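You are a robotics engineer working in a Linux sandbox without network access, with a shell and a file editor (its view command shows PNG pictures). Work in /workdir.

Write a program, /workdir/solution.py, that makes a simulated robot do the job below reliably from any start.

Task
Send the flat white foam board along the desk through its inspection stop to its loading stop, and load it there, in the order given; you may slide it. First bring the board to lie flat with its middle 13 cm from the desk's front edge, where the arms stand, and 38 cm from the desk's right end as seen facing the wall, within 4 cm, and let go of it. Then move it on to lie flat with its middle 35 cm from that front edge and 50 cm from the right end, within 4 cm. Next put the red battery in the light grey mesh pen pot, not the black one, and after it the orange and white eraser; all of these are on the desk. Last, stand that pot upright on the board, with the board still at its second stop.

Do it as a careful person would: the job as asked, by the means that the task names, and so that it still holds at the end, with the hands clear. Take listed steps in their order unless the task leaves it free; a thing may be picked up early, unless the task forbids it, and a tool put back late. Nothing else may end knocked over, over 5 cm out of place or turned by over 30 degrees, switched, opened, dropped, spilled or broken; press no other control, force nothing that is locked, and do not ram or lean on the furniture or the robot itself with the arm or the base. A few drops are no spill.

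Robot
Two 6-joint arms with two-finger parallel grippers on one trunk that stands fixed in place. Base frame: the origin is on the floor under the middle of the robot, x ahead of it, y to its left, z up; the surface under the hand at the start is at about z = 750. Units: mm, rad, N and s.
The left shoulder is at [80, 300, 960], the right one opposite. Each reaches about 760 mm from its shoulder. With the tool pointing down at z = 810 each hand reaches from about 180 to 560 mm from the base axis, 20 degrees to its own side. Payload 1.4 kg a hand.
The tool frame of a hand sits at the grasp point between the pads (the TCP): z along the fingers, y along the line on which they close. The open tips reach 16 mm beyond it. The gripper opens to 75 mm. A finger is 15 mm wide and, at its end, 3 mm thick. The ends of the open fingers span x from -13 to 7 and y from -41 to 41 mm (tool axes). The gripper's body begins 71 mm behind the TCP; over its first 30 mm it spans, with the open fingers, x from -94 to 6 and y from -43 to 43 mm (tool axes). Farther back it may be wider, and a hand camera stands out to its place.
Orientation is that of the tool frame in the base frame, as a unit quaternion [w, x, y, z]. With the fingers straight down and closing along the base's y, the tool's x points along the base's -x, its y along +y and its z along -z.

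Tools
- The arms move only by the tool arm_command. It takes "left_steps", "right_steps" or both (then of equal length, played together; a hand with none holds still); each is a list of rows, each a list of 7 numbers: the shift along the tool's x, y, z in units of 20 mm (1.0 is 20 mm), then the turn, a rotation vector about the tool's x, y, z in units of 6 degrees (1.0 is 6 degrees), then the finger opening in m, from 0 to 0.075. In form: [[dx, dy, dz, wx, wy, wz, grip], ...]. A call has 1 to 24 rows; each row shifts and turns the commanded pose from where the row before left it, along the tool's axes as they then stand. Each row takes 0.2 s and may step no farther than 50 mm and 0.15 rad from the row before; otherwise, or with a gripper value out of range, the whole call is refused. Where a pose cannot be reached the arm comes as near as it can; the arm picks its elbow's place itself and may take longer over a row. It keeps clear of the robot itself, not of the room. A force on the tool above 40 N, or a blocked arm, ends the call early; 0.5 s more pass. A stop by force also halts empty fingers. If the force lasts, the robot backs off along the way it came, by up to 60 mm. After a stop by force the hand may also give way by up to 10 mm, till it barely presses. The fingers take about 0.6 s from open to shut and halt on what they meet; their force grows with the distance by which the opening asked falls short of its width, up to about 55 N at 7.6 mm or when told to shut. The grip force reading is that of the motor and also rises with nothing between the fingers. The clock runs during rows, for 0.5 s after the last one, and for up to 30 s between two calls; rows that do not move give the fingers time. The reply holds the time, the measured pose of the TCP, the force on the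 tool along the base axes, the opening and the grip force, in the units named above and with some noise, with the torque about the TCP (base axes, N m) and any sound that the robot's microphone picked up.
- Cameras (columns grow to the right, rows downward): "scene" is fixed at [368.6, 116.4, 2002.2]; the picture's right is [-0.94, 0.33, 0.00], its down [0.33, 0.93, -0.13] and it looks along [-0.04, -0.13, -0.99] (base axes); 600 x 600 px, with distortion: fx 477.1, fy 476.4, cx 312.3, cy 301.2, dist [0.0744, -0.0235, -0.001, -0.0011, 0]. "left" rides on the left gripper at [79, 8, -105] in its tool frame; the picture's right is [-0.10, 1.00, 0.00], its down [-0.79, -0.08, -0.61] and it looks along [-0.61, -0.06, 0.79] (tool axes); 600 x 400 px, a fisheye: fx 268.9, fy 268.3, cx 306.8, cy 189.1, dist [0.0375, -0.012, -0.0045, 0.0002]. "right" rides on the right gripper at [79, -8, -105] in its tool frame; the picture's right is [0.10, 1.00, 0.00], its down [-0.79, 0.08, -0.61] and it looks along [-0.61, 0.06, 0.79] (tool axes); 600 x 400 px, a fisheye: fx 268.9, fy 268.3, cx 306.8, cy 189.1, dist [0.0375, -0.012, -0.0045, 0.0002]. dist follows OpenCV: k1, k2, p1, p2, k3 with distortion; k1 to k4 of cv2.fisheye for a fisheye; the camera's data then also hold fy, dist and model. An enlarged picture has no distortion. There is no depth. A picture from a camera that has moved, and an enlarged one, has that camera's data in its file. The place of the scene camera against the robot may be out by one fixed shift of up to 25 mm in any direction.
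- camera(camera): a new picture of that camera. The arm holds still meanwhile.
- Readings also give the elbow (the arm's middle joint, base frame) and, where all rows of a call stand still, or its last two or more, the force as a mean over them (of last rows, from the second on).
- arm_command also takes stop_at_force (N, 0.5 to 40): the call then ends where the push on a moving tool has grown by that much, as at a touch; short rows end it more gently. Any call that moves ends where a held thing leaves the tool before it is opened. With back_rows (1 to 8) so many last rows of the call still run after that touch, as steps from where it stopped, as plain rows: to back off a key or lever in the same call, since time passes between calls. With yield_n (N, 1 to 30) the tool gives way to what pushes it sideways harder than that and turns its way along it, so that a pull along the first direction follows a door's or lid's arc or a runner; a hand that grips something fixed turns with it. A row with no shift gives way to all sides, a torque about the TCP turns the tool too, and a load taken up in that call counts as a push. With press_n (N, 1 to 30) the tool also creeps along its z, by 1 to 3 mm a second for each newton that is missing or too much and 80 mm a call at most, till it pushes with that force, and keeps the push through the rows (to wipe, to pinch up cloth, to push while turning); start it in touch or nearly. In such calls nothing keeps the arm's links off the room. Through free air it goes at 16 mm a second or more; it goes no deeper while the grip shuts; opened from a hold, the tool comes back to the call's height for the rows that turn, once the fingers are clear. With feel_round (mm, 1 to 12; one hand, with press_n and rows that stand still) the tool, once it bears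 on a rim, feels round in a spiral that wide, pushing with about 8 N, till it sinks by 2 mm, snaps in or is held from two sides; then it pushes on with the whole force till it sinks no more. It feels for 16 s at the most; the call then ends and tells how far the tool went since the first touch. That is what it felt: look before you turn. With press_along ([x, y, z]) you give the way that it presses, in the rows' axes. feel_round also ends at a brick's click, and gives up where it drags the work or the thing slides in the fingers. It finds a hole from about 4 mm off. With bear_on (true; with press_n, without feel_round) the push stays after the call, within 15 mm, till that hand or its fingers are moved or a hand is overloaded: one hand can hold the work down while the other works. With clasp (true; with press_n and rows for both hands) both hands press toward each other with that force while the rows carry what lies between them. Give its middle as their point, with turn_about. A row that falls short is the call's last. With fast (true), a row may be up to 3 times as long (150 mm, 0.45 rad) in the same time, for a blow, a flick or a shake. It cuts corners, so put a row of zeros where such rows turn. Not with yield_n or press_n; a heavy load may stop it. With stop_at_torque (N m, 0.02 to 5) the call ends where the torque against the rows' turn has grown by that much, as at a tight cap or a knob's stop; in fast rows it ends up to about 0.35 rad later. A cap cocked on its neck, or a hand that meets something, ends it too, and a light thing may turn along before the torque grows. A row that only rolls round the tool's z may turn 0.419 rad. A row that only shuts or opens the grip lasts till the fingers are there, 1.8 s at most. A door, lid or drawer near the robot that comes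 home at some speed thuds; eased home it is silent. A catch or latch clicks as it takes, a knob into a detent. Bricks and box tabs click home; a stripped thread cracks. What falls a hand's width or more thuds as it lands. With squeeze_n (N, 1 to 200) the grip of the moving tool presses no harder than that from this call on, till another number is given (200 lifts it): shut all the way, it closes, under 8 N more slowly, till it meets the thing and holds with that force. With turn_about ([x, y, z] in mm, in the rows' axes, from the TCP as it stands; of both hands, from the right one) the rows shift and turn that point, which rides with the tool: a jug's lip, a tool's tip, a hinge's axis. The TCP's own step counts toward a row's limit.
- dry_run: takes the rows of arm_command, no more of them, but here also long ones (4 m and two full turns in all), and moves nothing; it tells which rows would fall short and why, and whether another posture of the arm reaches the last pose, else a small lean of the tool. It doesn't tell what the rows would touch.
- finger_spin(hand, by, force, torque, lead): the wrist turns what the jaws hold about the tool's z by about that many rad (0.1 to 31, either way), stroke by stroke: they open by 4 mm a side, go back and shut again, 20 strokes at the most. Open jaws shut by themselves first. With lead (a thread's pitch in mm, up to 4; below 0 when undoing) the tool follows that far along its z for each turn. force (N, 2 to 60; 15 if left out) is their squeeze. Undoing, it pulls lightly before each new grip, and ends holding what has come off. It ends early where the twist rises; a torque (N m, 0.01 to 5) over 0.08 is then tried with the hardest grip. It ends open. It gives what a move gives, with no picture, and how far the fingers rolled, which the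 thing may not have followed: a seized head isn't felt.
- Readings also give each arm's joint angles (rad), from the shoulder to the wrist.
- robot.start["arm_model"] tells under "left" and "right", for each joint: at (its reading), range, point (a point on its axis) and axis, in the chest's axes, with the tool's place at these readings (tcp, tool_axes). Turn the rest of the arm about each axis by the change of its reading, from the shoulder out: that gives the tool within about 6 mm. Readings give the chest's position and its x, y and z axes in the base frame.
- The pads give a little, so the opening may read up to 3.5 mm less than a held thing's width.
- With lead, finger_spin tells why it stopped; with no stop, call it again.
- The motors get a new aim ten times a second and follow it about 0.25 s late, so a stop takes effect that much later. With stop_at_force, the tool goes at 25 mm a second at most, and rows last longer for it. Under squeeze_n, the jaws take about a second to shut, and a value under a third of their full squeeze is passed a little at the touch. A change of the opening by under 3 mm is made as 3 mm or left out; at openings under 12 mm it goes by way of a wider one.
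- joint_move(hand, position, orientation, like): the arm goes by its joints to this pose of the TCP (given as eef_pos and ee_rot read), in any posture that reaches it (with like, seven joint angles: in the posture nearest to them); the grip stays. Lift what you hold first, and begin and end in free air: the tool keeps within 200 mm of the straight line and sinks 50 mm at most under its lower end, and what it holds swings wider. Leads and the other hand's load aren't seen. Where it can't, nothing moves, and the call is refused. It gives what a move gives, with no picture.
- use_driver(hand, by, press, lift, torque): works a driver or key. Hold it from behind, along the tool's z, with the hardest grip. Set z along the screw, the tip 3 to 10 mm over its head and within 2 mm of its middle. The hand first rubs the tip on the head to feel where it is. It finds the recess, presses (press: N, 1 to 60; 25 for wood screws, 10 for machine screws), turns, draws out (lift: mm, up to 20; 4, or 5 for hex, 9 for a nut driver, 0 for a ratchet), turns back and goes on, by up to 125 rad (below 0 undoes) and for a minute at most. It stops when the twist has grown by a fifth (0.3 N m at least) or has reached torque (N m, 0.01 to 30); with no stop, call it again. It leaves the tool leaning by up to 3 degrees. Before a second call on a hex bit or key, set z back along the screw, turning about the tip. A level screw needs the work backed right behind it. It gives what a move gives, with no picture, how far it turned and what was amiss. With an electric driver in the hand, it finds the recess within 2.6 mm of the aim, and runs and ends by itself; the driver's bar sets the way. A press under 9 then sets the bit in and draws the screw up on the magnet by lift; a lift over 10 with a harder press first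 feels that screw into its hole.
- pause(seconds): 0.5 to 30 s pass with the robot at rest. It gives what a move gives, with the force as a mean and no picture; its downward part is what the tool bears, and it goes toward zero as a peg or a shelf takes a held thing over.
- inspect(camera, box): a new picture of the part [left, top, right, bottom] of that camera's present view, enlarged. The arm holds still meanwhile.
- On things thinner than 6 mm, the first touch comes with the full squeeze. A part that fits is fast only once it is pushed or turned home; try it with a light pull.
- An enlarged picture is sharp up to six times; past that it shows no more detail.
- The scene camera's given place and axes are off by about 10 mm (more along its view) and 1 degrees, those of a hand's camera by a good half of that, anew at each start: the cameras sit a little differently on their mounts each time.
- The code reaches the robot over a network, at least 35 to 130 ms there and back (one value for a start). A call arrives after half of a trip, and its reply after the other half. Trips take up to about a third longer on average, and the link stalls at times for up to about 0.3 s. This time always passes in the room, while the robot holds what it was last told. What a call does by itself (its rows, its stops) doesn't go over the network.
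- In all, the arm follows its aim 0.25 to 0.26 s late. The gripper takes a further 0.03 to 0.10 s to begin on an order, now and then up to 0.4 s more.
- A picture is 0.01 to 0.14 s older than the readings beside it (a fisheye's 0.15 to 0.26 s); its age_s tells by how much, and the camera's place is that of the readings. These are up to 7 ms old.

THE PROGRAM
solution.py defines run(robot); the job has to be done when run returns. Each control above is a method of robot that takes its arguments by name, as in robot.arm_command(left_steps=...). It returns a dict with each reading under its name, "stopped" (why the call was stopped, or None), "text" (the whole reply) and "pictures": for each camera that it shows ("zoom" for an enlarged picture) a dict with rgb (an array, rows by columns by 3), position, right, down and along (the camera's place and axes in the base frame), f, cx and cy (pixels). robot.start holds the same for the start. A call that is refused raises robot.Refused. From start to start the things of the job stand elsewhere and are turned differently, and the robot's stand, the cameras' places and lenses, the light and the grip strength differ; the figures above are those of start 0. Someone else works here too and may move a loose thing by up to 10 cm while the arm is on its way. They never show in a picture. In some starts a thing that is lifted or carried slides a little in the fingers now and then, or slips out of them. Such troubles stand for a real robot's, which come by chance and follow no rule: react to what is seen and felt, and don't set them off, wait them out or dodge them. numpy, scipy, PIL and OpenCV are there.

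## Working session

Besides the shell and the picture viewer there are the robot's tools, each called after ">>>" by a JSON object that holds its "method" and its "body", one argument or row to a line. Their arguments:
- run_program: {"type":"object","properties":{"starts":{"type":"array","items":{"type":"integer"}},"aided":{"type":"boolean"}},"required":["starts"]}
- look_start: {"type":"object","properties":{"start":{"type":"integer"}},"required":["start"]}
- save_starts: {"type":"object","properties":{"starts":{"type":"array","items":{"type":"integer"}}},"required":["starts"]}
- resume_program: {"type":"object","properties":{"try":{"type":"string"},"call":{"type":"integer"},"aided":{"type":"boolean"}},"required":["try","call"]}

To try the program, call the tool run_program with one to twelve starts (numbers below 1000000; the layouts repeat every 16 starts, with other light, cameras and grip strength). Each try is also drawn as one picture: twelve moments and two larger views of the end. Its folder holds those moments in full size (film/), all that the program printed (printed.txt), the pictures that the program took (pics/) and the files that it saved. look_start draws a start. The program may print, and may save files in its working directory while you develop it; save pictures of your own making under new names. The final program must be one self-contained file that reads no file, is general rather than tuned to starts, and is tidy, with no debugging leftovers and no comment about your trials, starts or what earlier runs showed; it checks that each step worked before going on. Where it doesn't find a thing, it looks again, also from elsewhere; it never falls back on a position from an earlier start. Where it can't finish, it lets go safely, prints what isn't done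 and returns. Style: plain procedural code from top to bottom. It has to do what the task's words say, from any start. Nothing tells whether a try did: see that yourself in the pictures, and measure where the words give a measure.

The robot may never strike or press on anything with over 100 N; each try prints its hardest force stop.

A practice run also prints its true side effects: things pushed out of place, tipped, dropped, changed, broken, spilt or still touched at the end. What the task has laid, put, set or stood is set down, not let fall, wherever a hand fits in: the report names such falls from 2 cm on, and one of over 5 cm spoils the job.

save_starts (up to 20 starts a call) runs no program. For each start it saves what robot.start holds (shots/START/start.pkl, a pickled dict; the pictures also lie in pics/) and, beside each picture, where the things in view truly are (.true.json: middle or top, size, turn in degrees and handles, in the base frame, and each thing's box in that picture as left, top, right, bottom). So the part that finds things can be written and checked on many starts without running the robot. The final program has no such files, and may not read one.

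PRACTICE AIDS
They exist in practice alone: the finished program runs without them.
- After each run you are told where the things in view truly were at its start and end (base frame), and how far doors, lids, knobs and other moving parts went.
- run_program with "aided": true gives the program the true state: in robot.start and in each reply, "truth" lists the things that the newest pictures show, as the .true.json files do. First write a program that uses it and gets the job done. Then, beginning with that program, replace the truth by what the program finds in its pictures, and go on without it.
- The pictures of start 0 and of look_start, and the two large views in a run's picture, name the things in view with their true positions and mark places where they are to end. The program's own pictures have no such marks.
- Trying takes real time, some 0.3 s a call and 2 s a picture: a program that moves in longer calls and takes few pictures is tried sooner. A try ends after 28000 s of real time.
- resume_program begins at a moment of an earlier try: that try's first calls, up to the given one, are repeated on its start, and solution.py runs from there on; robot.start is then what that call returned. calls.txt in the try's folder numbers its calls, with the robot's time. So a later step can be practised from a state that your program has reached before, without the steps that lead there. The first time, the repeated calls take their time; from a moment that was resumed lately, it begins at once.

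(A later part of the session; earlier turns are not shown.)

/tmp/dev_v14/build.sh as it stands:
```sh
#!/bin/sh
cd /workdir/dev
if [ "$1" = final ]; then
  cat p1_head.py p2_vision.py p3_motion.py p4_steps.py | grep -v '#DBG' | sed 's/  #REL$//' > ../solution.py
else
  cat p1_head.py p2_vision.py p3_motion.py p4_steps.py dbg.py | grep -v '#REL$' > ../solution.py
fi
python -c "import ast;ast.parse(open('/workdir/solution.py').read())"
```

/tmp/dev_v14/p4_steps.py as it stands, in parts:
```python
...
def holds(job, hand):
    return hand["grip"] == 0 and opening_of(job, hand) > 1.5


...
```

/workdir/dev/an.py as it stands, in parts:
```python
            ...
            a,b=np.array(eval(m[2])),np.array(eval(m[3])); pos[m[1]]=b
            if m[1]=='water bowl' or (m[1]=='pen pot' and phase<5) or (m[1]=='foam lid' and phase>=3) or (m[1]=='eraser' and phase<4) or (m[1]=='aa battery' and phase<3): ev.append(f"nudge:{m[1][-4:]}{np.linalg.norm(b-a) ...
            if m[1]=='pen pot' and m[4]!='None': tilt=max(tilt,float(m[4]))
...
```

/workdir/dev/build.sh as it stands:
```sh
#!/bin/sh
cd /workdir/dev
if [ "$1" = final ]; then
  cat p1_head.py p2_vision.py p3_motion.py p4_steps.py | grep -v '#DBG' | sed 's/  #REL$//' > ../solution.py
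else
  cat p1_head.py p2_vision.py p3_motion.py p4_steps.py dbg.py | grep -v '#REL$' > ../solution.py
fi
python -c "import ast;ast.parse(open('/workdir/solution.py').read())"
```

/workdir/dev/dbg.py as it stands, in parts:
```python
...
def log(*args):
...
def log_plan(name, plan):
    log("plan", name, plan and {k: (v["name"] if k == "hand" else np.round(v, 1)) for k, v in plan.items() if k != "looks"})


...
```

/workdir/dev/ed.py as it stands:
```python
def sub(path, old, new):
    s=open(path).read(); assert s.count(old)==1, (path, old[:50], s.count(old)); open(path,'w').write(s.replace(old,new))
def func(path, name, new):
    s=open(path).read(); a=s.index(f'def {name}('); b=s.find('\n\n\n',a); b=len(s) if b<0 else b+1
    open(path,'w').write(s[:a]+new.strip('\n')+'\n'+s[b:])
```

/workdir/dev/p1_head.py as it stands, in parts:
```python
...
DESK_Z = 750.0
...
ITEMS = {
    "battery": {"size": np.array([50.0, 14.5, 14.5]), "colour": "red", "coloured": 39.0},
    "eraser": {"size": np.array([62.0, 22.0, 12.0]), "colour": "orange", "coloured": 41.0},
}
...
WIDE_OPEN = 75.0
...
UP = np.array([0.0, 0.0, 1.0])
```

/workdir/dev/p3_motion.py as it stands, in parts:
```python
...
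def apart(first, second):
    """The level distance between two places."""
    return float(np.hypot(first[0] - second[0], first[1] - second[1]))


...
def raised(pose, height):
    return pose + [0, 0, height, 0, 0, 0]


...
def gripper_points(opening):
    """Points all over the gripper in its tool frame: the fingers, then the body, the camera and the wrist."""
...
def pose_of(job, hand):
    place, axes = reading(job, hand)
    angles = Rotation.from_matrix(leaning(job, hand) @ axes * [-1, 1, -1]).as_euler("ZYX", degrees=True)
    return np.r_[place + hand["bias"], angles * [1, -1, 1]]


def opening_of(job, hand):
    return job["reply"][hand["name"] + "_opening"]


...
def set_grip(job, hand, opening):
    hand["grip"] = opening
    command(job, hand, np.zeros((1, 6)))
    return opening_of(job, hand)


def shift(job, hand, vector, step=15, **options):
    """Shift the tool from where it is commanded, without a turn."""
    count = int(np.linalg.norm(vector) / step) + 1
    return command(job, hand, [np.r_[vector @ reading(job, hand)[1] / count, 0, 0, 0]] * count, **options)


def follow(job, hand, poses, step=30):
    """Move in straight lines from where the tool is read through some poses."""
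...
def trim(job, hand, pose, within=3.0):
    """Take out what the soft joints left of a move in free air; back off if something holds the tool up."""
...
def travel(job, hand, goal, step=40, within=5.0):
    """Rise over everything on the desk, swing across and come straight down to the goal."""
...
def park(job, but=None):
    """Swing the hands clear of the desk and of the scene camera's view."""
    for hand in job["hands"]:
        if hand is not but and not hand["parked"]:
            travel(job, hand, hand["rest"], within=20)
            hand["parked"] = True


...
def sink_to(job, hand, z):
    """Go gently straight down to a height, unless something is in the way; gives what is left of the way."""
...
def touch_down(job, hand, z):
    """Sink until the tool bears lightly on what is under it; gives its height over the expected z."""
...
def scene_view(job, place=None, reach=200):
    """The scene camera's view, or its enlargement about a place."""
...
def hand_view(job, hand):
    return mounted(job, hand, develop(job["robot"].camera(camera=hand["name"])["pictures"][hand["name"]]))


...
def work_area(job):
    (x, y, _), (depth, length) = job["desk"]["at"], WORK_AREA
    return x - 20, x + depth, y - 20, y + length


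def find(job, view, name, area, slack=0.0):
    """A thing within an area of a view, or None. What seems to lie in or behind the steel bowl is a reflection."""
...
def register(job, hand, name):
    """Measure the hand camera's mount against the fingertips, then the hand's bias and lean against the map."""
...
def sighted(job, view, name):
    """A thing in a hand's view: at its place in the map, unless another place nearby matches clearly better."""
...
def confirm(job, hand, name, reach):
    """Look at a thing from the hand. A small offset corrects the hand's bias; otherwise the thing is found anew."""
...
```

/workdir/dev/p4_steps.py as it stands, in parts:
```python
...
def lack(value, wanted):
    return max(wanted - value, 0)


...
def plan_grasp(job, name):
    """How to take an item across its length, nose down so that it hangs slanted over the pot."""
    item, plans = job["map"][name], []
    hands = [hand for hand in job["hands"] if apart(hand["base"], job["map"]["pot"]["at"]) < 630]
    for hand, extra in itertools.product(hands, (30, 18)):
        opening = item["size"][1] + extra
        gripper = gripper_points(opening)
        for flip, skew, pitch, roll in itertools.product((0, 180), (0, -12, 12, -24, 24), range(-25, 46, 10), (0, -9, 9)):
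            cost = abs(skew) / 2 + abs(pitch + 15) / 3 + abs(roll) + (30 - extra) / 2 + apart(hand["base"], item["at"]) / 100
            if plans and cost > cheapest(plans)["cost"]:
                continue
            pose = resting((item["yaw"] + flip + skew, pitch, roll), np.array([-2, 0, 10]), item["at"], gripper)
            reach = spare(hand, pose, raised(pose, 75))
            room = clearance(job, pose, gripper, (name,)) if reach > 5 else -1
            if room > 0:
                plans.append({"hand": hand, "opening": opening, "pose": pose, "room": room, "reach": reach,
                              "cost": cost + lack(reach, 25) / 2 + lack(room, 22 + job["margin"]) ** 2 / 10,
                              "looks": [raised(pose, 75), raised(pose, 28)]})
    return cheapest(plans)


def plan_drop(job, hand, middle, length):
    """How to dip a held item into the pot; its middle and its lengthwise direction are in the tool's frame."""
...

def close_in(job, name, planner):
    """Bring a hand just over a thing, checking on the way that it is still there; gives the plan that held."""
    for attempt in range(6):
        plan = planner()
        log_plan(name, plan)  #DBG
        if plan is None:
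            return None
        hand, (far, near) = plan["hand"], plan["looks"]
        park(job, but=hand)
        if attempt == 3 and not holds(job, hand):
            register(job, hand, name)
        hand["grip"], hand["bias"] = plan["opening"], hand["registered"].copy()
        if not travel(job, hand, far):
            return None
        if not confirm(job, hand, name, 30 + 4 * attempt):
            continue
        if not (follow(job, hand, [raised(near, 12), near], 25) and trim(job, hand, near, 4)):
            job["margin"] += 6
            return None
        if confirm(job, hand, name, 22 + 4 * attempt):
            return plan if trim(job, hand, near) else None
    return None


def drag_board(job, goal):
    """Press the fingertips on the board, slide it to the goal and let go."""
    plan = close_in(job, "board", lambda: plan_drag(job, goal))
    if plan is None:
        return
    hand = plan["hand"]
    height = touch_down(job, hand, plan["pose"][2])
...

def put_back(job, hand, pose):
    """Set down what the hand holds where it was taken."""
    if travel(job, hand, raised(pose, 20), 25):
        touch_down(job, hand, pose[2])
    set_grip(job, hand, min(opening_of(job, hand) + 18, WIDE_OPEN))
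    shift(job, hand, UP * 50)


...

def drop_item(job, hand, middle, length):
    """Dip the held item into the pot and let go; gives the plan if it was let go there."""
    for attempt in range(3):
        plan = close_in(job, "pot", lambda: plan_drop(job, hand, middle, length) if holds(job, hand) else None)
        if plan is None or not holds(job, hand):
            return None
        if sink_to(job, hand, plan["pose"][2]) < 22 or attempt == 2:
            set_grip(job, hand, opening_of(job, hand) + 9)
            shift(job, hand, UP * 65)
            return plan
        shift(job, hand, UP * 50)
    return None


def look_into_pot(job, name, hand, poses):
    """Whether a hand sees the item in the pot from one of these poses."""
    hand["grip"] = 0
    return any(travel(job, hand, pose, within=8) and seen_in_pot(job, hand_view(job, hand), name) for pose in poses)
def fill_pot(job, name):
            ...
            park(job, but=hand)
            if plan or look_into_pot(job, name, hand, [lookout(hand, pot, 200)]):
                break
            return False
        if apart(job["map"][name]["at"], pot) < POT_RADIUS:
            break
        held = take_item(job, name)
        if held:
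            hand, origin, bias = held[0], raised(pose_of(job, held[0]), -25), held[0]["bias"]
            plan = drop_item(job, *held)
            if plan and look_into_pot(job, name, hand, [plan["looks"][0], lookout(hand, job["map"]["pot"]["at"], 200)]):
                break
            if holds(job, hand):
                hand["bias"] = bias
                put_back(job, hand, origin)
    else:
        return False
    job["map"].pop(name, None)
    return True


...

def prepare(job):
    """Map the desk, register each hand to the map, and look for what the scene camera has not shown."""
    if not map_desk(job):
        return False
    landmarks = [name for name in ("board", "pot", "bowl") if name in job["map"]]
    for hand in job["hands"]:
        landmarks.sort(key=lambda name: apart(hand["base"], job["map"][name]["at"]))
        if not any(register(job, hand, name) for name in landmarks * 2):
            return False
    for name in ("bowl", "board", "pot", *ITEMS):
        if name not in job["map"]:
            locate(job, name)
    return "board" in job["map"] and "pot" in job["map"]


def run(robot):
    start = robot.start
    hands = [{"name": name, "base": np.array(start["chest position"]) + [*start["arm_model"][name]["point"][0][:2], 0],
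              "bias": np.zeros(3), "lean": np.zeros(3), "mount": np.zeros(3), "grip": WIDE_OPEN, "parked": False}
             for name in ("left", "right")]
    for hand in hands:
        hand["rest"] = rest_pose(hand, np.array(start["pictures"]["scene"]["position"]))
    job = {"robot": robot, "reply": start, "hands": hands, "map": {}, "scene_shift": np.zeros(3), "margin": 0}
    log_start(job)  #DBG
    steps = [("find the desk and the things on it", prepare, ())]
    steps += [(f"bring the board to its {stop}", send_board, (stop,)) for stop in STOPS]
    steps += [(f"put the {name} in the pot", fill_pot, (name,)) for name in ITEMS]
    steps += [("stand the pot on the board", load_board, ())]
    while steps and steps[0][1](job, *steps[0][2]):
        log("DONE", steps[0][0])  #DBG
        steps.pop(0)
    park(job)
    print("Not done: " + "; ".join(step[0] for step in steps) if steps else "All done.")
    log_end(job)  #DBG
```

```bash
cd /workdir/dev; python - <<'EOF'
from ed import *
sub('p4_steps.py','''        for flip, skew, pitch, roll in itertools.product((0, 180), (0, -12, 12, -24, 24), range(-25, 46, 10), (0, -9, 9)):
            cost = abs(skew) / 2 + abs(pitch + 15) / 3 + abs(roll) + (30 - extra) / 2 + apart(hand["base"], item["at"]) / 100
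''','''        for roll, skew, flip, pitch in itertools.product((0, -9, 9, -18, 18), skews, (0, 180), range(-35, 56, 10)):
            cost = abs(skew) / 2 + abs(pitch + 15) / 3 + abs(roll) + (30 - extra) / 2 + apart(hand["base"], item["at"]) / 100
            cost += 3 * (lack(24, abs(skew)) + lack(9, abs(roll)) + lack(45, pitch))
''')
sub('p4_steps.py','''        gripper = gripper_points(opening)
        for roll''','''        gripper, skews = gripper_points(opening), (0, -12, 12, -24, 24) + ((-36, 36) if extra == 30 else ())
        for roll''')
EOF
./build.sh; export OMP_NUM_THREADS=1; time python t7.py board,battery,eraser,pot 8; python t3.py | cut -c1-170
```

```text
4 eraser grasp eraser [575. 209.] bowl 158 pot 98 base 523
11 battery grasp battery [540. 423.] bowl 146 pot 359 base 495
14 battery grasp battery [572. 171.] bowl 154 pot 90 base 528
{'eraser': 1, 'battery': 2} {'board': 128, 'battery': 128, 'eraser': 128, 'pot': 128, 'relay': 1}
0 r[-15 10  0]c3 r[19 26 0]c3 l[ 75 -15  0]c4o44r31s101 l[-41 28  0]c5 l[ 17 -15  0]c2o52r52s92 l[-41 28  0]c5 r[46 30 0]c4>[19 30 0] short0 0.9
1 r[-29 10  0]c2 r[17 32 0]c5 l[ 6 -15  0]c4o44r25s45 l[-38 28  0]c5 l[ 80 -15  0]c3o52r47s67 l[-38 28  0]c5 r[49 42 0]c10>[17 42 0] short0 0.9
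2 r[16 10 0]c3 r[28 32 0]c14 l[38 35 0]c21o44r25s142 l[-22  0  0]c21 l[-33 -15  0]c4o52r46s64 l[-22 28  0]c5 r[53 48 0]c16>[11 48 0] short0 0.9
3 r[ 6 10 0]c3 r[23 32 0]c9 l[ 30 -15  0]c3o44r56s72 l[-23 28  0]c5 l[ 12 -15  0]c3o52r23s77 l[-23 28  0]c5 r[52 48 0]c13>[22 48 0] short0 0.8
4 r[-16 10  0]c2 r[23 32 0]c9 l[ 76 -15  0]c3o44r56s105 l[-18 28  0]c5 l[ 99 -35 -9]c66o40r5s82 l[-18 22  0]c0 r[47 48 0]c13>[22 48 0] short0 1.0
5 r[17 26 0]c1 r[23 32 0]c9 l[ 60 -15  0]c3o44r56s76 l[-15 28  0]c5 l[358 25  0]c17o52r24s91 l[-15  8  0]c35 r[34 48 0]c25>[22 48 0] short0 0.7
6 r[19 26 0]c3 r[23 26 0]c3 l[40 -5 0]c8o44r57s24 l[-31 34  0]c12 l[-18 -15  0]c10o52r17s96 l[-31 28  0]c5 r[58 36 0]c7>[23 36 0] short0 0.9
7 r[-10 10  0]c3 r[28 32 0]c14 l[137 -15  0]c5o44r50s33 l[-17 28  0]c5 l[ 7 -15  0]c3o52r47s81 l[-17 28  0]c5 r[61 48 0]c20>[41 48 0] short0 0.7
8 r[17 18 0]c2 r[23 32 0]c9 l[102 -15  0]c8o44r47s19 l[-18 28  0]c5 l[349 15  0]c14o52r20s121 l[-18 40  0]c29 r[29 48 0]c16>[22 48 0] short0 0.7
9 r[-20 10  0]c0 r[19 26 0]c3 l[-79 -15  0]c2o44r24s86 l[-21 28  0]c5 l[110 -25  0]c6o52r39s25 l[-21 22  0]c0 r[53 36 0]c7>[19 36 0] short0 0.9
10 r[-3 10 0]c2 r[23 32 0]c9 l[ 24 -15  0]c3o44r40s75 l[-16 28  0]c5 l[-98 -15  0]c4o52r47s74 l[-16 28  0]c5 r[31 48 0]c24>[22 48 0] short0 0.8
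11 r[27 26 0]c0 r[28 32 0]c3 l[15 35 0]c21o44r29s96 l[-32  0  0]c21 l[264 -25  0]c21o40r14s76 l[-32 22  0]c0 r[60 42 0]c10>[28 42 0] short0 1.0
12 r[27 26 0]c3 r[28 32 0]c3 l[342 -15  0]c2o44r23s99 l[-17 28  0]c5 l[-46 -5  0]c7o52r20s113 l[-17 40  0]c9 l[-17 48  0]c13>[-32 48  0] short0 0.8
13 r[-3 10 0]c4 r[28 32 0]c14 l[ 94 -15 -9]c14o44r21s80 l[-3 28 0]c5 l[348 -15  0]c3o52r21s67 l[-3 28 0]c5 l[-3 48 0]c38>[-45 48  0] short0 0.7
14 r[ 9 18 0]c3 r[17 32 0]c5 l[-20 45 -9]c36o44r17s114 l[-23 16  0]c19 r[-42 -15  0]c7o52r21s22 r[42 40 0]c9 r[42 42 0]c10>[17 42 0] short0 0.9
15 r[-17 10  0]c1 r[19 26 0]c3 l[293 -15  0]c7o44r18s21 l[-39 28  0]c5 l[ 4 -15  0]c2o52r52s97 l[-39 28  0]c5 r[45 30 0]c4>[19 30 0] short0 0.9
real	1m30.025s
user	1m29.914s
sys	0m0.076s
```

```bash
cd /workdir/dev; python - <<'EOF'
from ed import *
func('p4_steps.py','close_in','''
def close_in(job, name, planner):
    """Bring a hand just over a thing, checking on the way that it is still there; gives the plan that held."""
    for attempt in range(6):
        plan = planner()
        log_plan(name, plan)  #DBG
        if plan is None:
            return None
        hand, (far, near) = plan["hand"], plan["looks"]
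        park(job, but=hand)
        if attempt == 3 and not holds(job, hand):
            register(job, hand, name)
        hand["grip"], hand["bias"] = plan["opening"], hand["registered"].copy()
        if not travel(job, hand, far):
            return None
        if not confirm(job, hand, name, 30 + 4 * attempt):
            continue
        if not (follow(job, hand, [raised(near, 12), near], 25) and trim(job, hand, near, 4)):
            job["margin"] += 6
            return None
        for look in range(3):
            before = hand["bias"].copy()
            if not confirm(job, hand, name, 22 + 4 * attempt):
                break
            if not trim(job, hand, near):
                return None
            if look == 2 or apart(before, hand["bias"]) < 4:
                return plan
    return None
''')
func('p4_steps.py','drop_item','''
def drop_item(job, hand, middle, length):
    """Dip the held item into the pot and let go; gives the plan if it was let go there."""
    for attempt in range(4):
        plan = close_in(job, "pot", lambda: plan_drop(job, hand, middle, length) if holds(job, hand) else None)
        if plan is None or not holds(job, hand):
            return None
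        dipped = sink_to(job, hand, plan["pose"][2]) < 22 + 5 * attempt
        seen = sighted(job, hand_view(job, hand), "pot")
        log("confirm dipped", seen and (seen["at"] - job["map"]["pot"]["at"], round(seen["lift"]), round(100 * seen["score"])))  #DBG
        if dipped and (apart(seen["at"], job["map"]["pot"]["at"]) < 20 if seen else attempt > 0):
            set_grip(job, hand, opening_of(job, hand) + 9)
            shift(job, hand, UP * 65)
            return plan
        shift(job, hand, UP * 65)
    return None
''')
func('p4_steps.py','put_back','''
def set_down(job, hand, z):
    """Lower what the hand holds until it rests, near a height of the tool, and let go of it."""
    touch_down(job, hand, z)
    set_grip(job, hand, min(opening_of(job, hand) + 18, WIDE_OPEN))
    shift(job, hand, UP * 60)
''')
sub('p4_steps.py','''                put_back(job, hand, origin)''','''                travel(job, hand, origin, 25)
                set_down(job, hand, origin[2] - 30)''')
sub('p4_steps.py','raised(pose_of(job, held[0]), -25)','pose_of(job, held[0])')
sub('p4_steps.py','''    while steps and steps[0][1](job, *steps[0][2]):
        log("DONE", steps[0][0])  #DBG
        steps.pop(0)
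    park(job)
''','''    try:
        while steps and steps[0][1](job, *steps[0][2]):
            log("DONE", steps[0][0])  #DBG
            steps.pop(0)
    except robot.Refused as refusal:
        print("A call was refused:", refusal)
    for hand in hands:
        if holds(job, hand):
            set_down(job, hand, DESK_Z)
    park(job)
''')
sub('p4_steps.py','''    steps += [("stand the pot on the board", load_board, ())]
''','''    steps += [("stand the pot on the board", load_board, ()), ("keep both items in the pot", none_left_out, ())]
''')
sub('p4_steps.py','''def prepare(job):''','''def none_left_out(job):
    """Whether the scene camera sees no item lying away from the pot."""
    view = scene_view(job)
    items = [find(job, view, name, work_area(job)) for name in ITEMS]
    return not any(item and item["score"] > 0.5 and apart(item["at"], job["map"]["pot"]["at"]) > 100 for item in items)


def prepare(job):''')
EOF
./build.sh; sed -i "s/phase<5) or/phase<5 and np.linalg.norm(b-a)<300) or/" an.py
```

```text
(no output)
```

>>> {"method": "run_program", "body": {
  "starts": [86,87,88,89,90,91,92,93],
  "aided": true
}}

```text
start 86: the program ran to its end; ended at 239 s after 132 calls; force stops 0; side effects: none; picture: runs/019_start86/film.png
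truly, at the start (base frame, mm): foam lid middle [324.0, -433.0, 764.0], turned 104.0 degrees; desk front strip top [365.0, 25.0, 750.0], turned -90.0 degrees; wide desk top top [670.0, -20.0, 750.0], turned -90.0 degrees; aa battery middle [466.0, 462.0, 757.0], turned 40.0 degrees; pen pot top [331.0, 135.0, 754.0], turned -56.0 degrees; eraser middle [266.0, 268.0, 756.0], turned -30.0 degrees; pen pot middle [331.0, 135.0, 799.0], turned -56.0 degrees; sponge middle [600.0, -430.0, 766.0]; water bowl middle [660.0, 290.0, 812.0], turned -90.0 degrees; upholstery brush middle [667.0, -405.0, 770.0], turned -90.0 degrees; white dry wipe middle [640.0, 614.0, 752.0], its own corners [[535.0, 689.0, 751.0], [537.0, 689.0, 752.0], [736.0, 699.0, 751.0], [732.0, 700.0, 751.0]], 52% lying open
truly, at the end (base frame, mm): foam lid middle [586.0, -83.0, 764.0], turned 103.0 degrees; desk front strip top [365.0, 25.0, 750.0], turned -90.0 degrees; wide desk top top [670.0, -20.0, 750.0], turned -90.0 degrees; aa battery middle [594.0, -83.0, 789.0], turned -67.0 degrees; pen pot top [582.0, -87.0, 782.0], turned -90.0 degrees; eraser middle [577.0, -90.0, 788.0], turned -67.0 degrees; pen pot middle [582.0, -87.0, 827.0], turned -90.0 degrees
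truly, parts that move: peg leg turns from 0 (shut) to 11 (open) degrees: -0 at the start, -0 to -0 on the way, -0 at the end; peg leg turns from 0 (shut) to 11 (open) degrees: -0 at the start, -0 to -0 on the way, -0 at the end; peg leg turns from 0 (shut) to 11 (open) degrees: -0 at the start, -0 to -0 on the way, -0 at the end; peg leg turns from 0 (shut) to 11 (open) degrees: -0 at the start, -0 to -0 on the way, -0 at the end
All done.
t 238.4 calls 132

start 87: the program ran to its end; ended at 231 s after 123 calls; force stops 0; side effects: none; picture: runs/019_start87/film.png
truly, at the start (base frame, mm): foam lid middle [444.0, -371.0, 764.0], turned -97.0 degrees; desk front strip top [415.0, 75.0, 750.0], turned -90.0 degrees; wide desk top top [720.0, 30.0, 750.0], turned -90.0 degrees; aa battery middle [486.0, 456.0, 757.0], turned 137.0 degrees; pen pot top [509.0, 161.0, 754.0], turned 7.0 degrees; eraser middle [324.0, 262.0, 756.0], turned -173.0 degrees; pen pot middle [509.0, 161.0, 799.0], turned 7.0 degrees; water bowl middle [710.0, 340.0, 812.0], turned -90.0 degrees; sponge middle [650.0, -380.0, 766.0]; upholstery brush middle [717.0, -355.0, 770.0], turned -90.0 degrees
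truly, at the end (base frame, mm): foam lid middle [633.0, -26.0, 764.0], turned -97.0 degrees; desk front strip top [415.0, 75.0, 750.0], turned -90.0 degrees; wide desk top top [720.0, 30.0, 750.0], turned -90.0 degrees; aa battery middle [643.0, -35.0, 789.0], turned 179.0 degrees; pen pot top [644.0, -18.0, 782.0], turned -8.0 degrees; eraser middle [647.0, -17.0, 793.0], turned 174.0 degrees; pen pot middle [644.0, -18.0, 827.0], turned -8.0 degrees
truly, parts that move: peg leg turns from 0 (shut) to 11 (open) degrees: -0 at the start, -0 to -0 on the way, -0 at the end; peg leg turns from 0 (shut) to 11 (open) degrees: -0 at the start, -0 to -0 on the way, -0 at the end; peg leg turns from 0 (shut) to 11 (open) degrees: -0 at the start, -0 to -0 on the way, -0 at the end; peg leg turns from 0 (shut) to 11 (open) degrees: -0 at the start, -0 to -0 on the way, -0 at the end; peg leg turns from 0 (shut) to 11 (open) degrees: -0 at the start, -0 to -0 on the way, -0 at the end
All done.
t 230.2 calls 123

start 88: the program ran to its end; ended at 243 s after 135 calls; force stops 0; side effects: none; picture: runs/019_start88/film.png
truly, at the start (base frame, mm): foam lid middle [417.0, -363.0, 764.0], turned -164.0 degrees; desk front strip top [415.0, 25.0, 750.0], turned -90.0 degrees; wide desk top top [720.0, -20.0, 750.0], turned -90.0 degrees; aa battery middle [523.0, 445.0, 757.0], turned -78.0 degrees; pen pot top [517.0, 148.0, 754.0], turned -167.0 degrees; eraser middle [395.0, 231.0, 756.0], turned 169.0 degrees; pen pot middle [517.0, 148.0, 799.0], turned -167.0 degrees; sponge middle [650.0, -430.0, 766.0]; water bowl middle [710.0, 290.0, 812.0], turned -90.0 degrees; upholstery brush middle [717.0, -405.0, 770.0], turned -90.0 degrees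; paper scrap middle [751.0, -410.0, 753.0], turned 110.0 degrees; paper scrap middle [775.0, -350.0, 753.0], turned -90.0 degrees; paper scrap middle [775.0, -440.0, 753.0], turned 10.0 degrees; paper scrap middle [810.0, -385.0, 754.0], turned -40.0 degrees; white dry wipe middle [690.0, 614.0, 752.0], its own corners [[585.0, 689.0, 751.0], [587.0, 689.0, 752.0], [786.0, 699.0, 751.0], [782.0, 700.0, 751.0]], 52% lying open
truly, at the end (base frame, mm): foam lid middle [628.0, -79.0, 764.0], turned -164.0 degrees; desk front strip top [415.0, 25.0, 750.0], turned -90.0 degrees; wide desk top top [720.0, -20.0, 750.0], turned -90.0 degrees; aa battery middle [632.0, -60.0, 789.0], turned 166.0 degrees; pen pot top [632.0, -72.0, 782.0], turned 168.0 degrees; eraser middle [634.0, -85.0, 793.0], turned -167.0 degrees; pen pot middle [632.0, -72.0, 827.0], turned 168.0 degrees
truly, parts that move: peg leg turns from 0 (shut) to 11 (open) degrees: -0 at the start, -0 to -0 on the way, -0 at the end; peg leg turns from 0 (shut) to 11 (open) degrees: -0 at the start, -0 to -0 on the way, -0 at the end; peg leg turns from 0 (shut) to 11 (open) degrees: -0 at the start, -0 to -0 on the way, -0 at the end; peg leg turns from 0 (shut) to 11 (open) degrees: -0 at the start, -0 to -0 on the way, -0 at the end
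All done.
t 241.8 calls 135

start 89: the program ran to its end; ended at 273 s after 149 calls; force stops 0; side effects: none; picture: runs/019_start89/film.png
truly, at the start (base frame, mm): foam lid middle [413.0, -430.0, 764.0], turned -110.0 degrees; desk front strip top [365.0, -25.0, 750.0], turned -90.0 degrees; wide desk top top [670.0, -70.0, 750.0], turned -90.0 degrees; aa battery middle [307.0, 333.0, 757.0], turned -79.0 degrees; pen pot top [411.0, 162.0, 754.0], turned -80.0 degrees; eraser middle [309.0, 202.0, 756.0], turned -70.0 degrees; pen pot middle [411.0, 162.0, 799.0], turned -80.0 degrees; water bowl middle [660.0, 240.0, 812.0], turned -90.0 degrees; sponge middle [600.0, -480.0, 766.0]; upholstery brush middle [667.0, -455.0, 770.0], turned -90.0 degrees; paper scrap middle [725.0, -400.0, 753.0], turned -90.0 degrees; paper scrap middle [701.0, -460.0, 753.0], turned 110.0 degrees; white dry wipe middle [640.0, 564.0, 752.0], its own corners [[535.0, 639.0, 751.0], [537.0, 639.0, 752.0], [736.0, 649.0, 751.0], [732.0, 650.0, 751.0]], 52% lying open; paper scrap middle [725.0, -490.0, 753.0], turned 10.0 degrees; paper scrap middle [760.0, -435.0, 754.0], turned -40.0 degrees
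truly, at the end (base frame, mm): foam lid middle [580.0, -125.0, 764.0], turned -109.0 degrees; desk front strip top [365.0, -25.0, 750.0], turned -90.0 degrees; wide desk top top [670.0, -70.0, 750.0], turned -90.0 degrees; aa battery middle [565.0, -121.0, 795.0], turned -96.0 degrees; pen pot top [585.0, -123.0, 782.0], turned -115.0 degrees; eraser middle [591.0, -119.0, 788.0], turned 116.0 degrees; pen pot middle [585.0, -123.0, 827.0], turned -115.0 degrees
truly, parts that move: peg leg turns from 0 (shut) to 11 (open) degrees: -0 at the start, -0 to -0 on the way, -0 at the end; peg leg turns from 0 (shut) to 11 (open) degrees: -0 at the start, -0 to -0 on the way, -0 at the end; peg leg turns from 0 (shut) to 11 (open) degrees: -0 at the start, -0 to -0 on the way, -0 at the end; peg leg turns from 0 (shut) to 11 (open) degrees: -0 at the start, -0 to -0 on the way, -0 at the end; peg leg turns from 0 (shut) to 11 (open) degrees: -0 at the start, -0 to -0 on the way, -0 at the end
All done.
t 272.2 calls 149

start 90: the program ran to its end; ended at 252 s after 144 calls; force stops 0; side effects: none; picture: runs/019_start90/film.png
truly, at the start (base frame, mm): foam lid middle [465.0, -318.0, 764.0], turned 179.0 degrees; desk front strip top [415.0, 25.0, 750.0], turned -90.0 degrees; wide desk top top [720.0, -20.0, 750.0], turned -90.0 degrees; aa battery middle [358.0, 255.0, 757.0], turned 24.0 degrees; pen pot top [509.0, 170.0, 754.0], turned 66.0 degrees; eraser middle [394.0, 112.0, 756.0], turned -98.0 degrees; pen pot middle [509.0, 170.0, 799.0], turned 66.0 degrees; sponge middle [650.0, -430.0, 766.0]; water bowl middle [710.0, 290.0, 812.0], turned -90.0 degrees; upholstery brush middle [717.0, -405.0, 770.0], turned -90.0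 degrees; white dry wipe middle [690.0, 614.0, 752.0], its own corners [[585.0, 689.0, 751.0], [587.0, 689.0, 752.0], [786.0, 699.0, 751.0], [782.0, 700.0, 751.0]], 52% lying open
truly, at the end (base frame, mm): foam lid middle [633.0, -81.0, 764.0], turned 180.0 degrees; desk front strip top [415.0, 25.0, 750.0], turned -90.0 degrees; wide desk top top [720.0, -20.0, 750.0], turned -90.0 degrees; aa battery middle [657.0, -65.0, 789.0], turned -24.0 degrees; pen pot top [651.0, -82.0, 782.0], turned 28.0 degrees; eraser middle [647.0, -86.0, 795.0], turned -47.0 degrees; pen pot middle [651.0, -82.0, 827.0], turned 28.0 degrees
truly, parts that move: peg leg turns from 0 (shut) to 11 (open) degrees: -0 at the start, -0 to -0 on the way, -0 at the end; peg leg turns from 0 (shut) to 11 (open) degrees: -0 at the start, -0 to -0 on the way, -0 at the end; peg leg turns from 0 (shut) to 11 (open) degrees: -0 at the start, -0 to -0 on the way, -0 at the end; peg leg turns from 0 (shut) to 11 (open) degrees: -0 at the start, -0 to -0 on the way, -0 at the end
All done.
t 251.4 calls 144

start 91: the program ran to its end; ended at 231 s after 131 calls; force stops 0; side effects: none; picture: runs/019_start91/film.png
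truly, at the start (base frame, mm): foam lid middle [312.0, -250.0, 764.0], turned -84.0 degrees; desk front strip top [365.0, 75.0, 750.0], turned -90.0 degrees; wide desk top top [670.0, 30.0, 750.0], turned -90.0 degrees; aa battery middle [449.0, 384.0, 757.0], turned -165.0 degrees; pen pot top [316.0, 142.0, 754.0], turned -118.0 degrees; eraser middle [498.0, 285.0, 756.0], turned 84.0 degrees; pen pot middle [316.0, 142.0, 799.0], turned -118.0 degrees; sponge middle [600.0, -380.0, 766.0]; water bowl middle [660.0, 340.0, 812.0], turned -90.0 degrees; upholstery brush middle [667.0, -355.0, 770.0], turned -90.0 degrees
truly, at the end (base frame, mm): foam lid middle [583.0, -34.0, 764.0], turned -84.0 degrees; desk front strip top [365.0, 75.0, 750.0], turned -90.0 degrees; wide desk top top [670.0, 30.0, 750.0], turned -90.0 degrees; aa battery middle [590.0, -12.0, 789.0], turned -176.0 degrees; pen pot top [595.0, -27.0, 782.0], turned -140.0 degrees; eraser middle [590.0, -32.0, 797.0], turned 138.0 degrees; pen pot middle [595.0, -27.0, 827.0], turned -140.0 degrees
truly, parts that move: peg leg turns from 0 (shut) to 11 (open) degrees: -0 at the start, -0 to -0 on the way, -0 at the end; peg leg turns from 0 (shut) to 11 (open) degrees: -0 at the start, -0 to -0 on the way, -0 at the end; peg leg turns from 0 (shut) to 11 (open) degrees: -0 at the start, -0 to -0 on the way, -0 at the end; peg leg turns from 0 (shut) to 11 (open) degrees: -0 at the start, -0 to -0 on the way, -0 at the end
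All done.
t 230.2 calls 131

start 92: the program ran to its end; ended at 227 s after 123 calls; force stops 0; side effects: none; picture: runs/019_start92/film.png
truly, at the start (base frame, mm): foam lid middle [345.0, -359.0, 764.0], turned -17.0 degrees; desk front strip top [365.0, 75.0, 750.0], turned -90.0 degrees; wide desk top top [670.0, 30.0, 750.0], turned -90.0 degrees; aa battery middle [270.0, 341.0, 757.0], turned 162.0 degrees; pen pot top [455.0, 176.0, 754.0], turned -67.0 degrees; eraser middle [355.0, 296.0, 756.0], turned -46.0 degrees; pen pot middle [455.0, 176.0, 799.0], turned -67.0 degrees; sponge middle [600.0, -380.0, 766.0]; water bowl middle [660.0, 340.0, 812.0], turned -90.0 degrees; upholstery brush middle [667.0, -355.0, 770.0], turned -90.0 degrees
truly, at the end (base frame, mm): foam lid middle [581.0, -22.0, 764.0], turned -18.0 degrees; desk front strip top [365.0, 75.0, 750.0], turned -90.0 degrees; wide desk top top [670.0, 30.0, 750.0], turned -90.0 degrees; aa battery middle [581.0, -34.0, 789.0], turned 120.0 degrees; pen pot top [596.0, -25.0, 782.0], turned -89.0 degrees; eraser middle [604.0, -19.0, 793.0], turned -43.0 degrees; pen pot middle [596.0, -25.0, 827.0], turned -89.0 degrees
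truly, parts that move: peg leg turns from 0 (shut) to 11 (open) degrees: -0 at the start, -0 to -0 on the way, -0 at the end; peg leg turns from 0 (shut) to 11 (open) degrees: -0 at the start, -0 to -0 on the way, -0 at the end; peg leg turns from 0 (shut) to 11 (open) degrees: -0 at the start, -0 to -0 on the way, -0 at the end; peg leg turns from 0 (shut) to 11 (open) degrees: -0 at the start, -0 to -0 on the way, -0 at the end; peg leg turns from 0 (shut) to 11 (open) degrees: -0 at the start, -0 to -0 on the way, -0 at the end
All done.
t 226.9 calls 123

start 93: the program ran to its end; ended at 240 s after 131 calls; force stops 0; side effects: none; picture: runs/019_start93/film.png
truly, at the start (base frame, mm): foam lid middle [448.0, -321.0, 764.0], turned -82.0 degrees; desk front strip top [415.0, 75.0, 750.0], turned -90.0 degrees; wide desk top top [720.0, 30.0, 750.0], turned -90.0 degrees; aa battery middle [525.0, 344.0, 757.0], turned 94.0 degrees; pen pot top [447.0, 278.0, 754.0], turned 89.0 degrees; eraser middle [340.0, 187.0, 756.0], turned 168.0 degrees; pen pot middle [447.0, 278.0, 799.0], turned 89.0 degrees; sponge middle [650.0, -380.0, 766.0]; water bowl middle [710.0, 340.0, 812.0], turned -90.0 degrees; upholstery brush middle [717.0, -355.0, 770.0], turned -90.0 degrees; paper scrap middle [775.0, -300.0, 753.0], turned -90.0 degrees; paper scrap middle [775.0, -390.0, 753.0], turned 10.0 degrees; paper scrap middle [810.0, -335.0, 754.0], turned -40.0 degrees; paper scrap middle [800.0, -440.0, 754.0], turned 60.0 degrees
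truly, at the end (base frame, mm): foam lid middle [635.0, -29.0, 764.0], turned -82.0 degrees; desk front strip top [415.0, 75.0, 750.0], turned -90.0 degrees; wide desk top top [720.0, 30.0, 750.0], turned -90.0 degrees; aa battery middle [650.0, -27.0, 789.0], turned -32.0 degrees; pen pot top [643.0, -39.0, 782.0], turned 45.0 degrees; eraser middle [639.0, -43.0, 788.0], turned 147.0 degrees; pen pot middle [643.0, -39.0, 827.0], turned 45.0 degrees
truly, parts that move: peg leg turns from 0 (shut) to 11 (open) degrees: -0 at the start, -0 to -0 on the way, -0 at the end; peg leg turns from 0 (shut) to 11 (open) degrees: -0 at the start, -0 to -0 on the way, -0 at the end; peg leg turns from 0 (shut) to 11 (open) degrees: -0 at the start, -0 to -0 on the way, -0 at the end; peg leg turns from 0 (shut) to 11 (open) degrees: -0 at the start, -0 to -0 on the way, -0 at the end; peg leg turns from 0 (shut) to 11 (open) degrees: -0 at the start, -0 to -0 on the way, -0 at the end
All done.
t 239.4 calls 131
```

```bash
cd /workdir/dev; OMP_NUM_THREADS=1 python an.py '019*'; grep -h "confirm dipped" ../runs/019*/log.txt | cut -c1-200 | head -40
```

```text
019_start86 done 7 plans 8 stop1 11 tilt 4 Fz 7 b-1 b-3 i3 s0 i2 s1 s0 p-5 ['34.5 MOVED foam lid [324, -433, 764] [390, -416, 764]']
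019_start87 done 7 plans 7 stop1 17 tilt 4 Fz 8 b-1 b-3 i-1 s0 i7 s3 s1 p-4 
019_start88 done 7 plans 7 stop1 18 tilt 3 Fz 7 b-2 b-4 i9 s1 i3 s4 s-1 p0 ['nudge:bowl21']
019_start89 done 7 plans 9 stop1 9 tilt 3 Fz 8 b-1 b-3 i1 i-2 s5 i3 s2 s0 p-7 ['118.4 MOVED SLIP aa battery [300, 331, 788] [439, 312, 757]', '122.7 mv 56 l 23 [361. 268.2 931.5 22.9 13.1 0.1] stopped in row 17 (left h']
019_start90 done 7 plans 8 stop1 11 tilt 10 Fz 8 b-2 b-3 i-3 s-1 i-2 s0 s0 p3 ['37.7 MOVED foam lid [465, -318, 764] [482, -370, 764]']
019_start91 done 7 plans 7 stop1 8 tilt 7 Fz 8 b-2 b-4 i2 s2 i4 s0 s0 p-6 
019_start92 done 7 plans 8 stop1 2 tilt 3 Fz 7 b0 b-3 i5 s1 i4 s3 s3 p1 ['34.9 MOVED foam lid [345, -359, 764] [395, -405, 764]']
019_start93 done 7 plans 7 stop1 10 tilt 3 Fz 8 b-2 b-3 i6 s4 i2 s0 s3 p1 
 139.6 confirm dipped (array([ 0. , -1.1,  0. ]), -1, 63)
 179.2 confirm dipped (array([-1.4, -0. ,  0. ]), 0, 71)
 139.3 confirm dipped (array([-0.5,  0.4,  0. ]), 0, 76)
 176.6 confirm dipped (array([-0.7,  0.7,  0. ]), 0, 71)
 143.6 confirm dipped (array([-1.5,  0.7,  0. ]), 0, 56)
 183.4 confirm dipped (array([-0.5, -0.3,  0. ]), 0, 54)
 162.1 confirm dipped (array([0. , 0.4, 0. ]), -1, 61)
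 208.7 confirm dipped (array([-0.5, -0.6,  0. ]), 1, 72)
 143.4 confirm dipped (array([-0.6,  0.2,  0. ]), 0, 68)
 192.4 confirm dipped (array([-0.2,  0.1,  0. ]), 0, 65)
 127.6 confirm dipped (array([ 1.6, -0.7,  0. ]), 1, 76)
 174.8 confirm dipped (array([-1. ,  0.5,  0. ]), 1, 69)
 139.8 confirm dipped (array([-0. , -0.1,  0. ]), 0, 75)
 179.4 confirm dipped (array([0.7, 1.5, 0. ]), -1, 55)
 144.5 confirm dipped (array([-0.7,  0.3,  0. ]), 0, 76)
 185.3 confirm dipped (array([-0.5, -0.1,  0. ]), 0, 72)
```

```bash
cd /workdir/dev; wc -l p*.py dbg.py build.sh; cat build.sh; cat p1_head.py
```

```text
   38 p1_head.py
  333 p2_vision.py
  472 p3_motion.py
  348 p4_steps.py
   11 pics.py
   92 dbg.py
    8 build.sh
 1302 total
#!/bin/sh
cd /workdir/dev
if [ "$1" = final ]; then
  cat p1_head.py p2_vision.py p3_motion.py p4_steps.py | grep -v '#DBG' | sed 's/  #REL$//' > ../solution.py
else
  cat p1_head.py p2_vision.py p3_motion.py p4_steps.py dbg.py | grep -v '#REL$' > ../solution.py
fi
python -c "import ast;ast.parse(open('/workdir/solution.py').read())"
"""Slide the foam board through its two stops, fill the grey pen pot and stand it on the board.

The scene camera maps the desk, and each hand is registered to that map through its own camera.
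Lengths are in mm and angles in degrees. A tool pose is [x, y, z, yaw, pitch, roll], where zero
angles point the fingers straight down and a positive pitch swings them away from the robot.
"""
import itertools

import cv2
import numpy as np
from scipy.spatial.transform import Rotation

# The desk and the things on it; a stop is given from the front edge and from the right end.
DESK_Z = 750.0
DESK_THICKNESS = 25.0
WORK_AREA = (500.0, 1180.0)
STOPS = {"inspection stop": (130.0, 380.0), "loading stop": (350.0, 500.0)}
RELAY = (130.0, 600.0)
BOARD = np.array([215.0, 190.0, 28.0])
POT_RADIUS, POT_HEIGHT = 39.0, 98.0
BOWL_RADIUS, BOWL_HEIGHT = 130.0, 125.0
ITEMS = {
    "battery": {"size": np.array([50.0, 14.5, 14.5]), "colour": "red", "coloured": 39.0},
    "eraser": {"size": np.array([62.0, 22.0, 12.0]), "colour": "orange", "coloured": 41.0},
}

# How well a shape has to match, in the scene camera and in a hand's.
LEAST_SCORE = {"board": (0.3, 0.33), "pot": (0.3, 0.48), "bowl": (0.25, 0.3), "battery": (0.3, 0.4), "eraser": (0.35, 0.4)}

# The arm, and the gripper in its tool frame.
UPPER_ARM, FOREARM, WRIST_LINK = 264.0, 252.2, 74.0
WRIST = np.array([-43.5, 0.0, -166.5])
FINGER_OUTLINE = np.array([[-34, 2.6, -9], [-8, 0.8, 16], [4.3, 1.4, 16], [4.3, 3, 16], [6, 7.2, -13.8], [6, 12.4, -26]])
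FINGER_SECTIONS = np.array([[16, -8, 3], [-14, -39, 10], [-34, -60, 17], [-55, -100, 25], [-66, -100, 25]], float)
RIM_POINT = np.array([-10.7, 0.0, -8.0])
WIDE_OPEN = 75.0
TRAVEL_Z = 920.0
UP = np.array([0.0, 0.0, 1.0])
```

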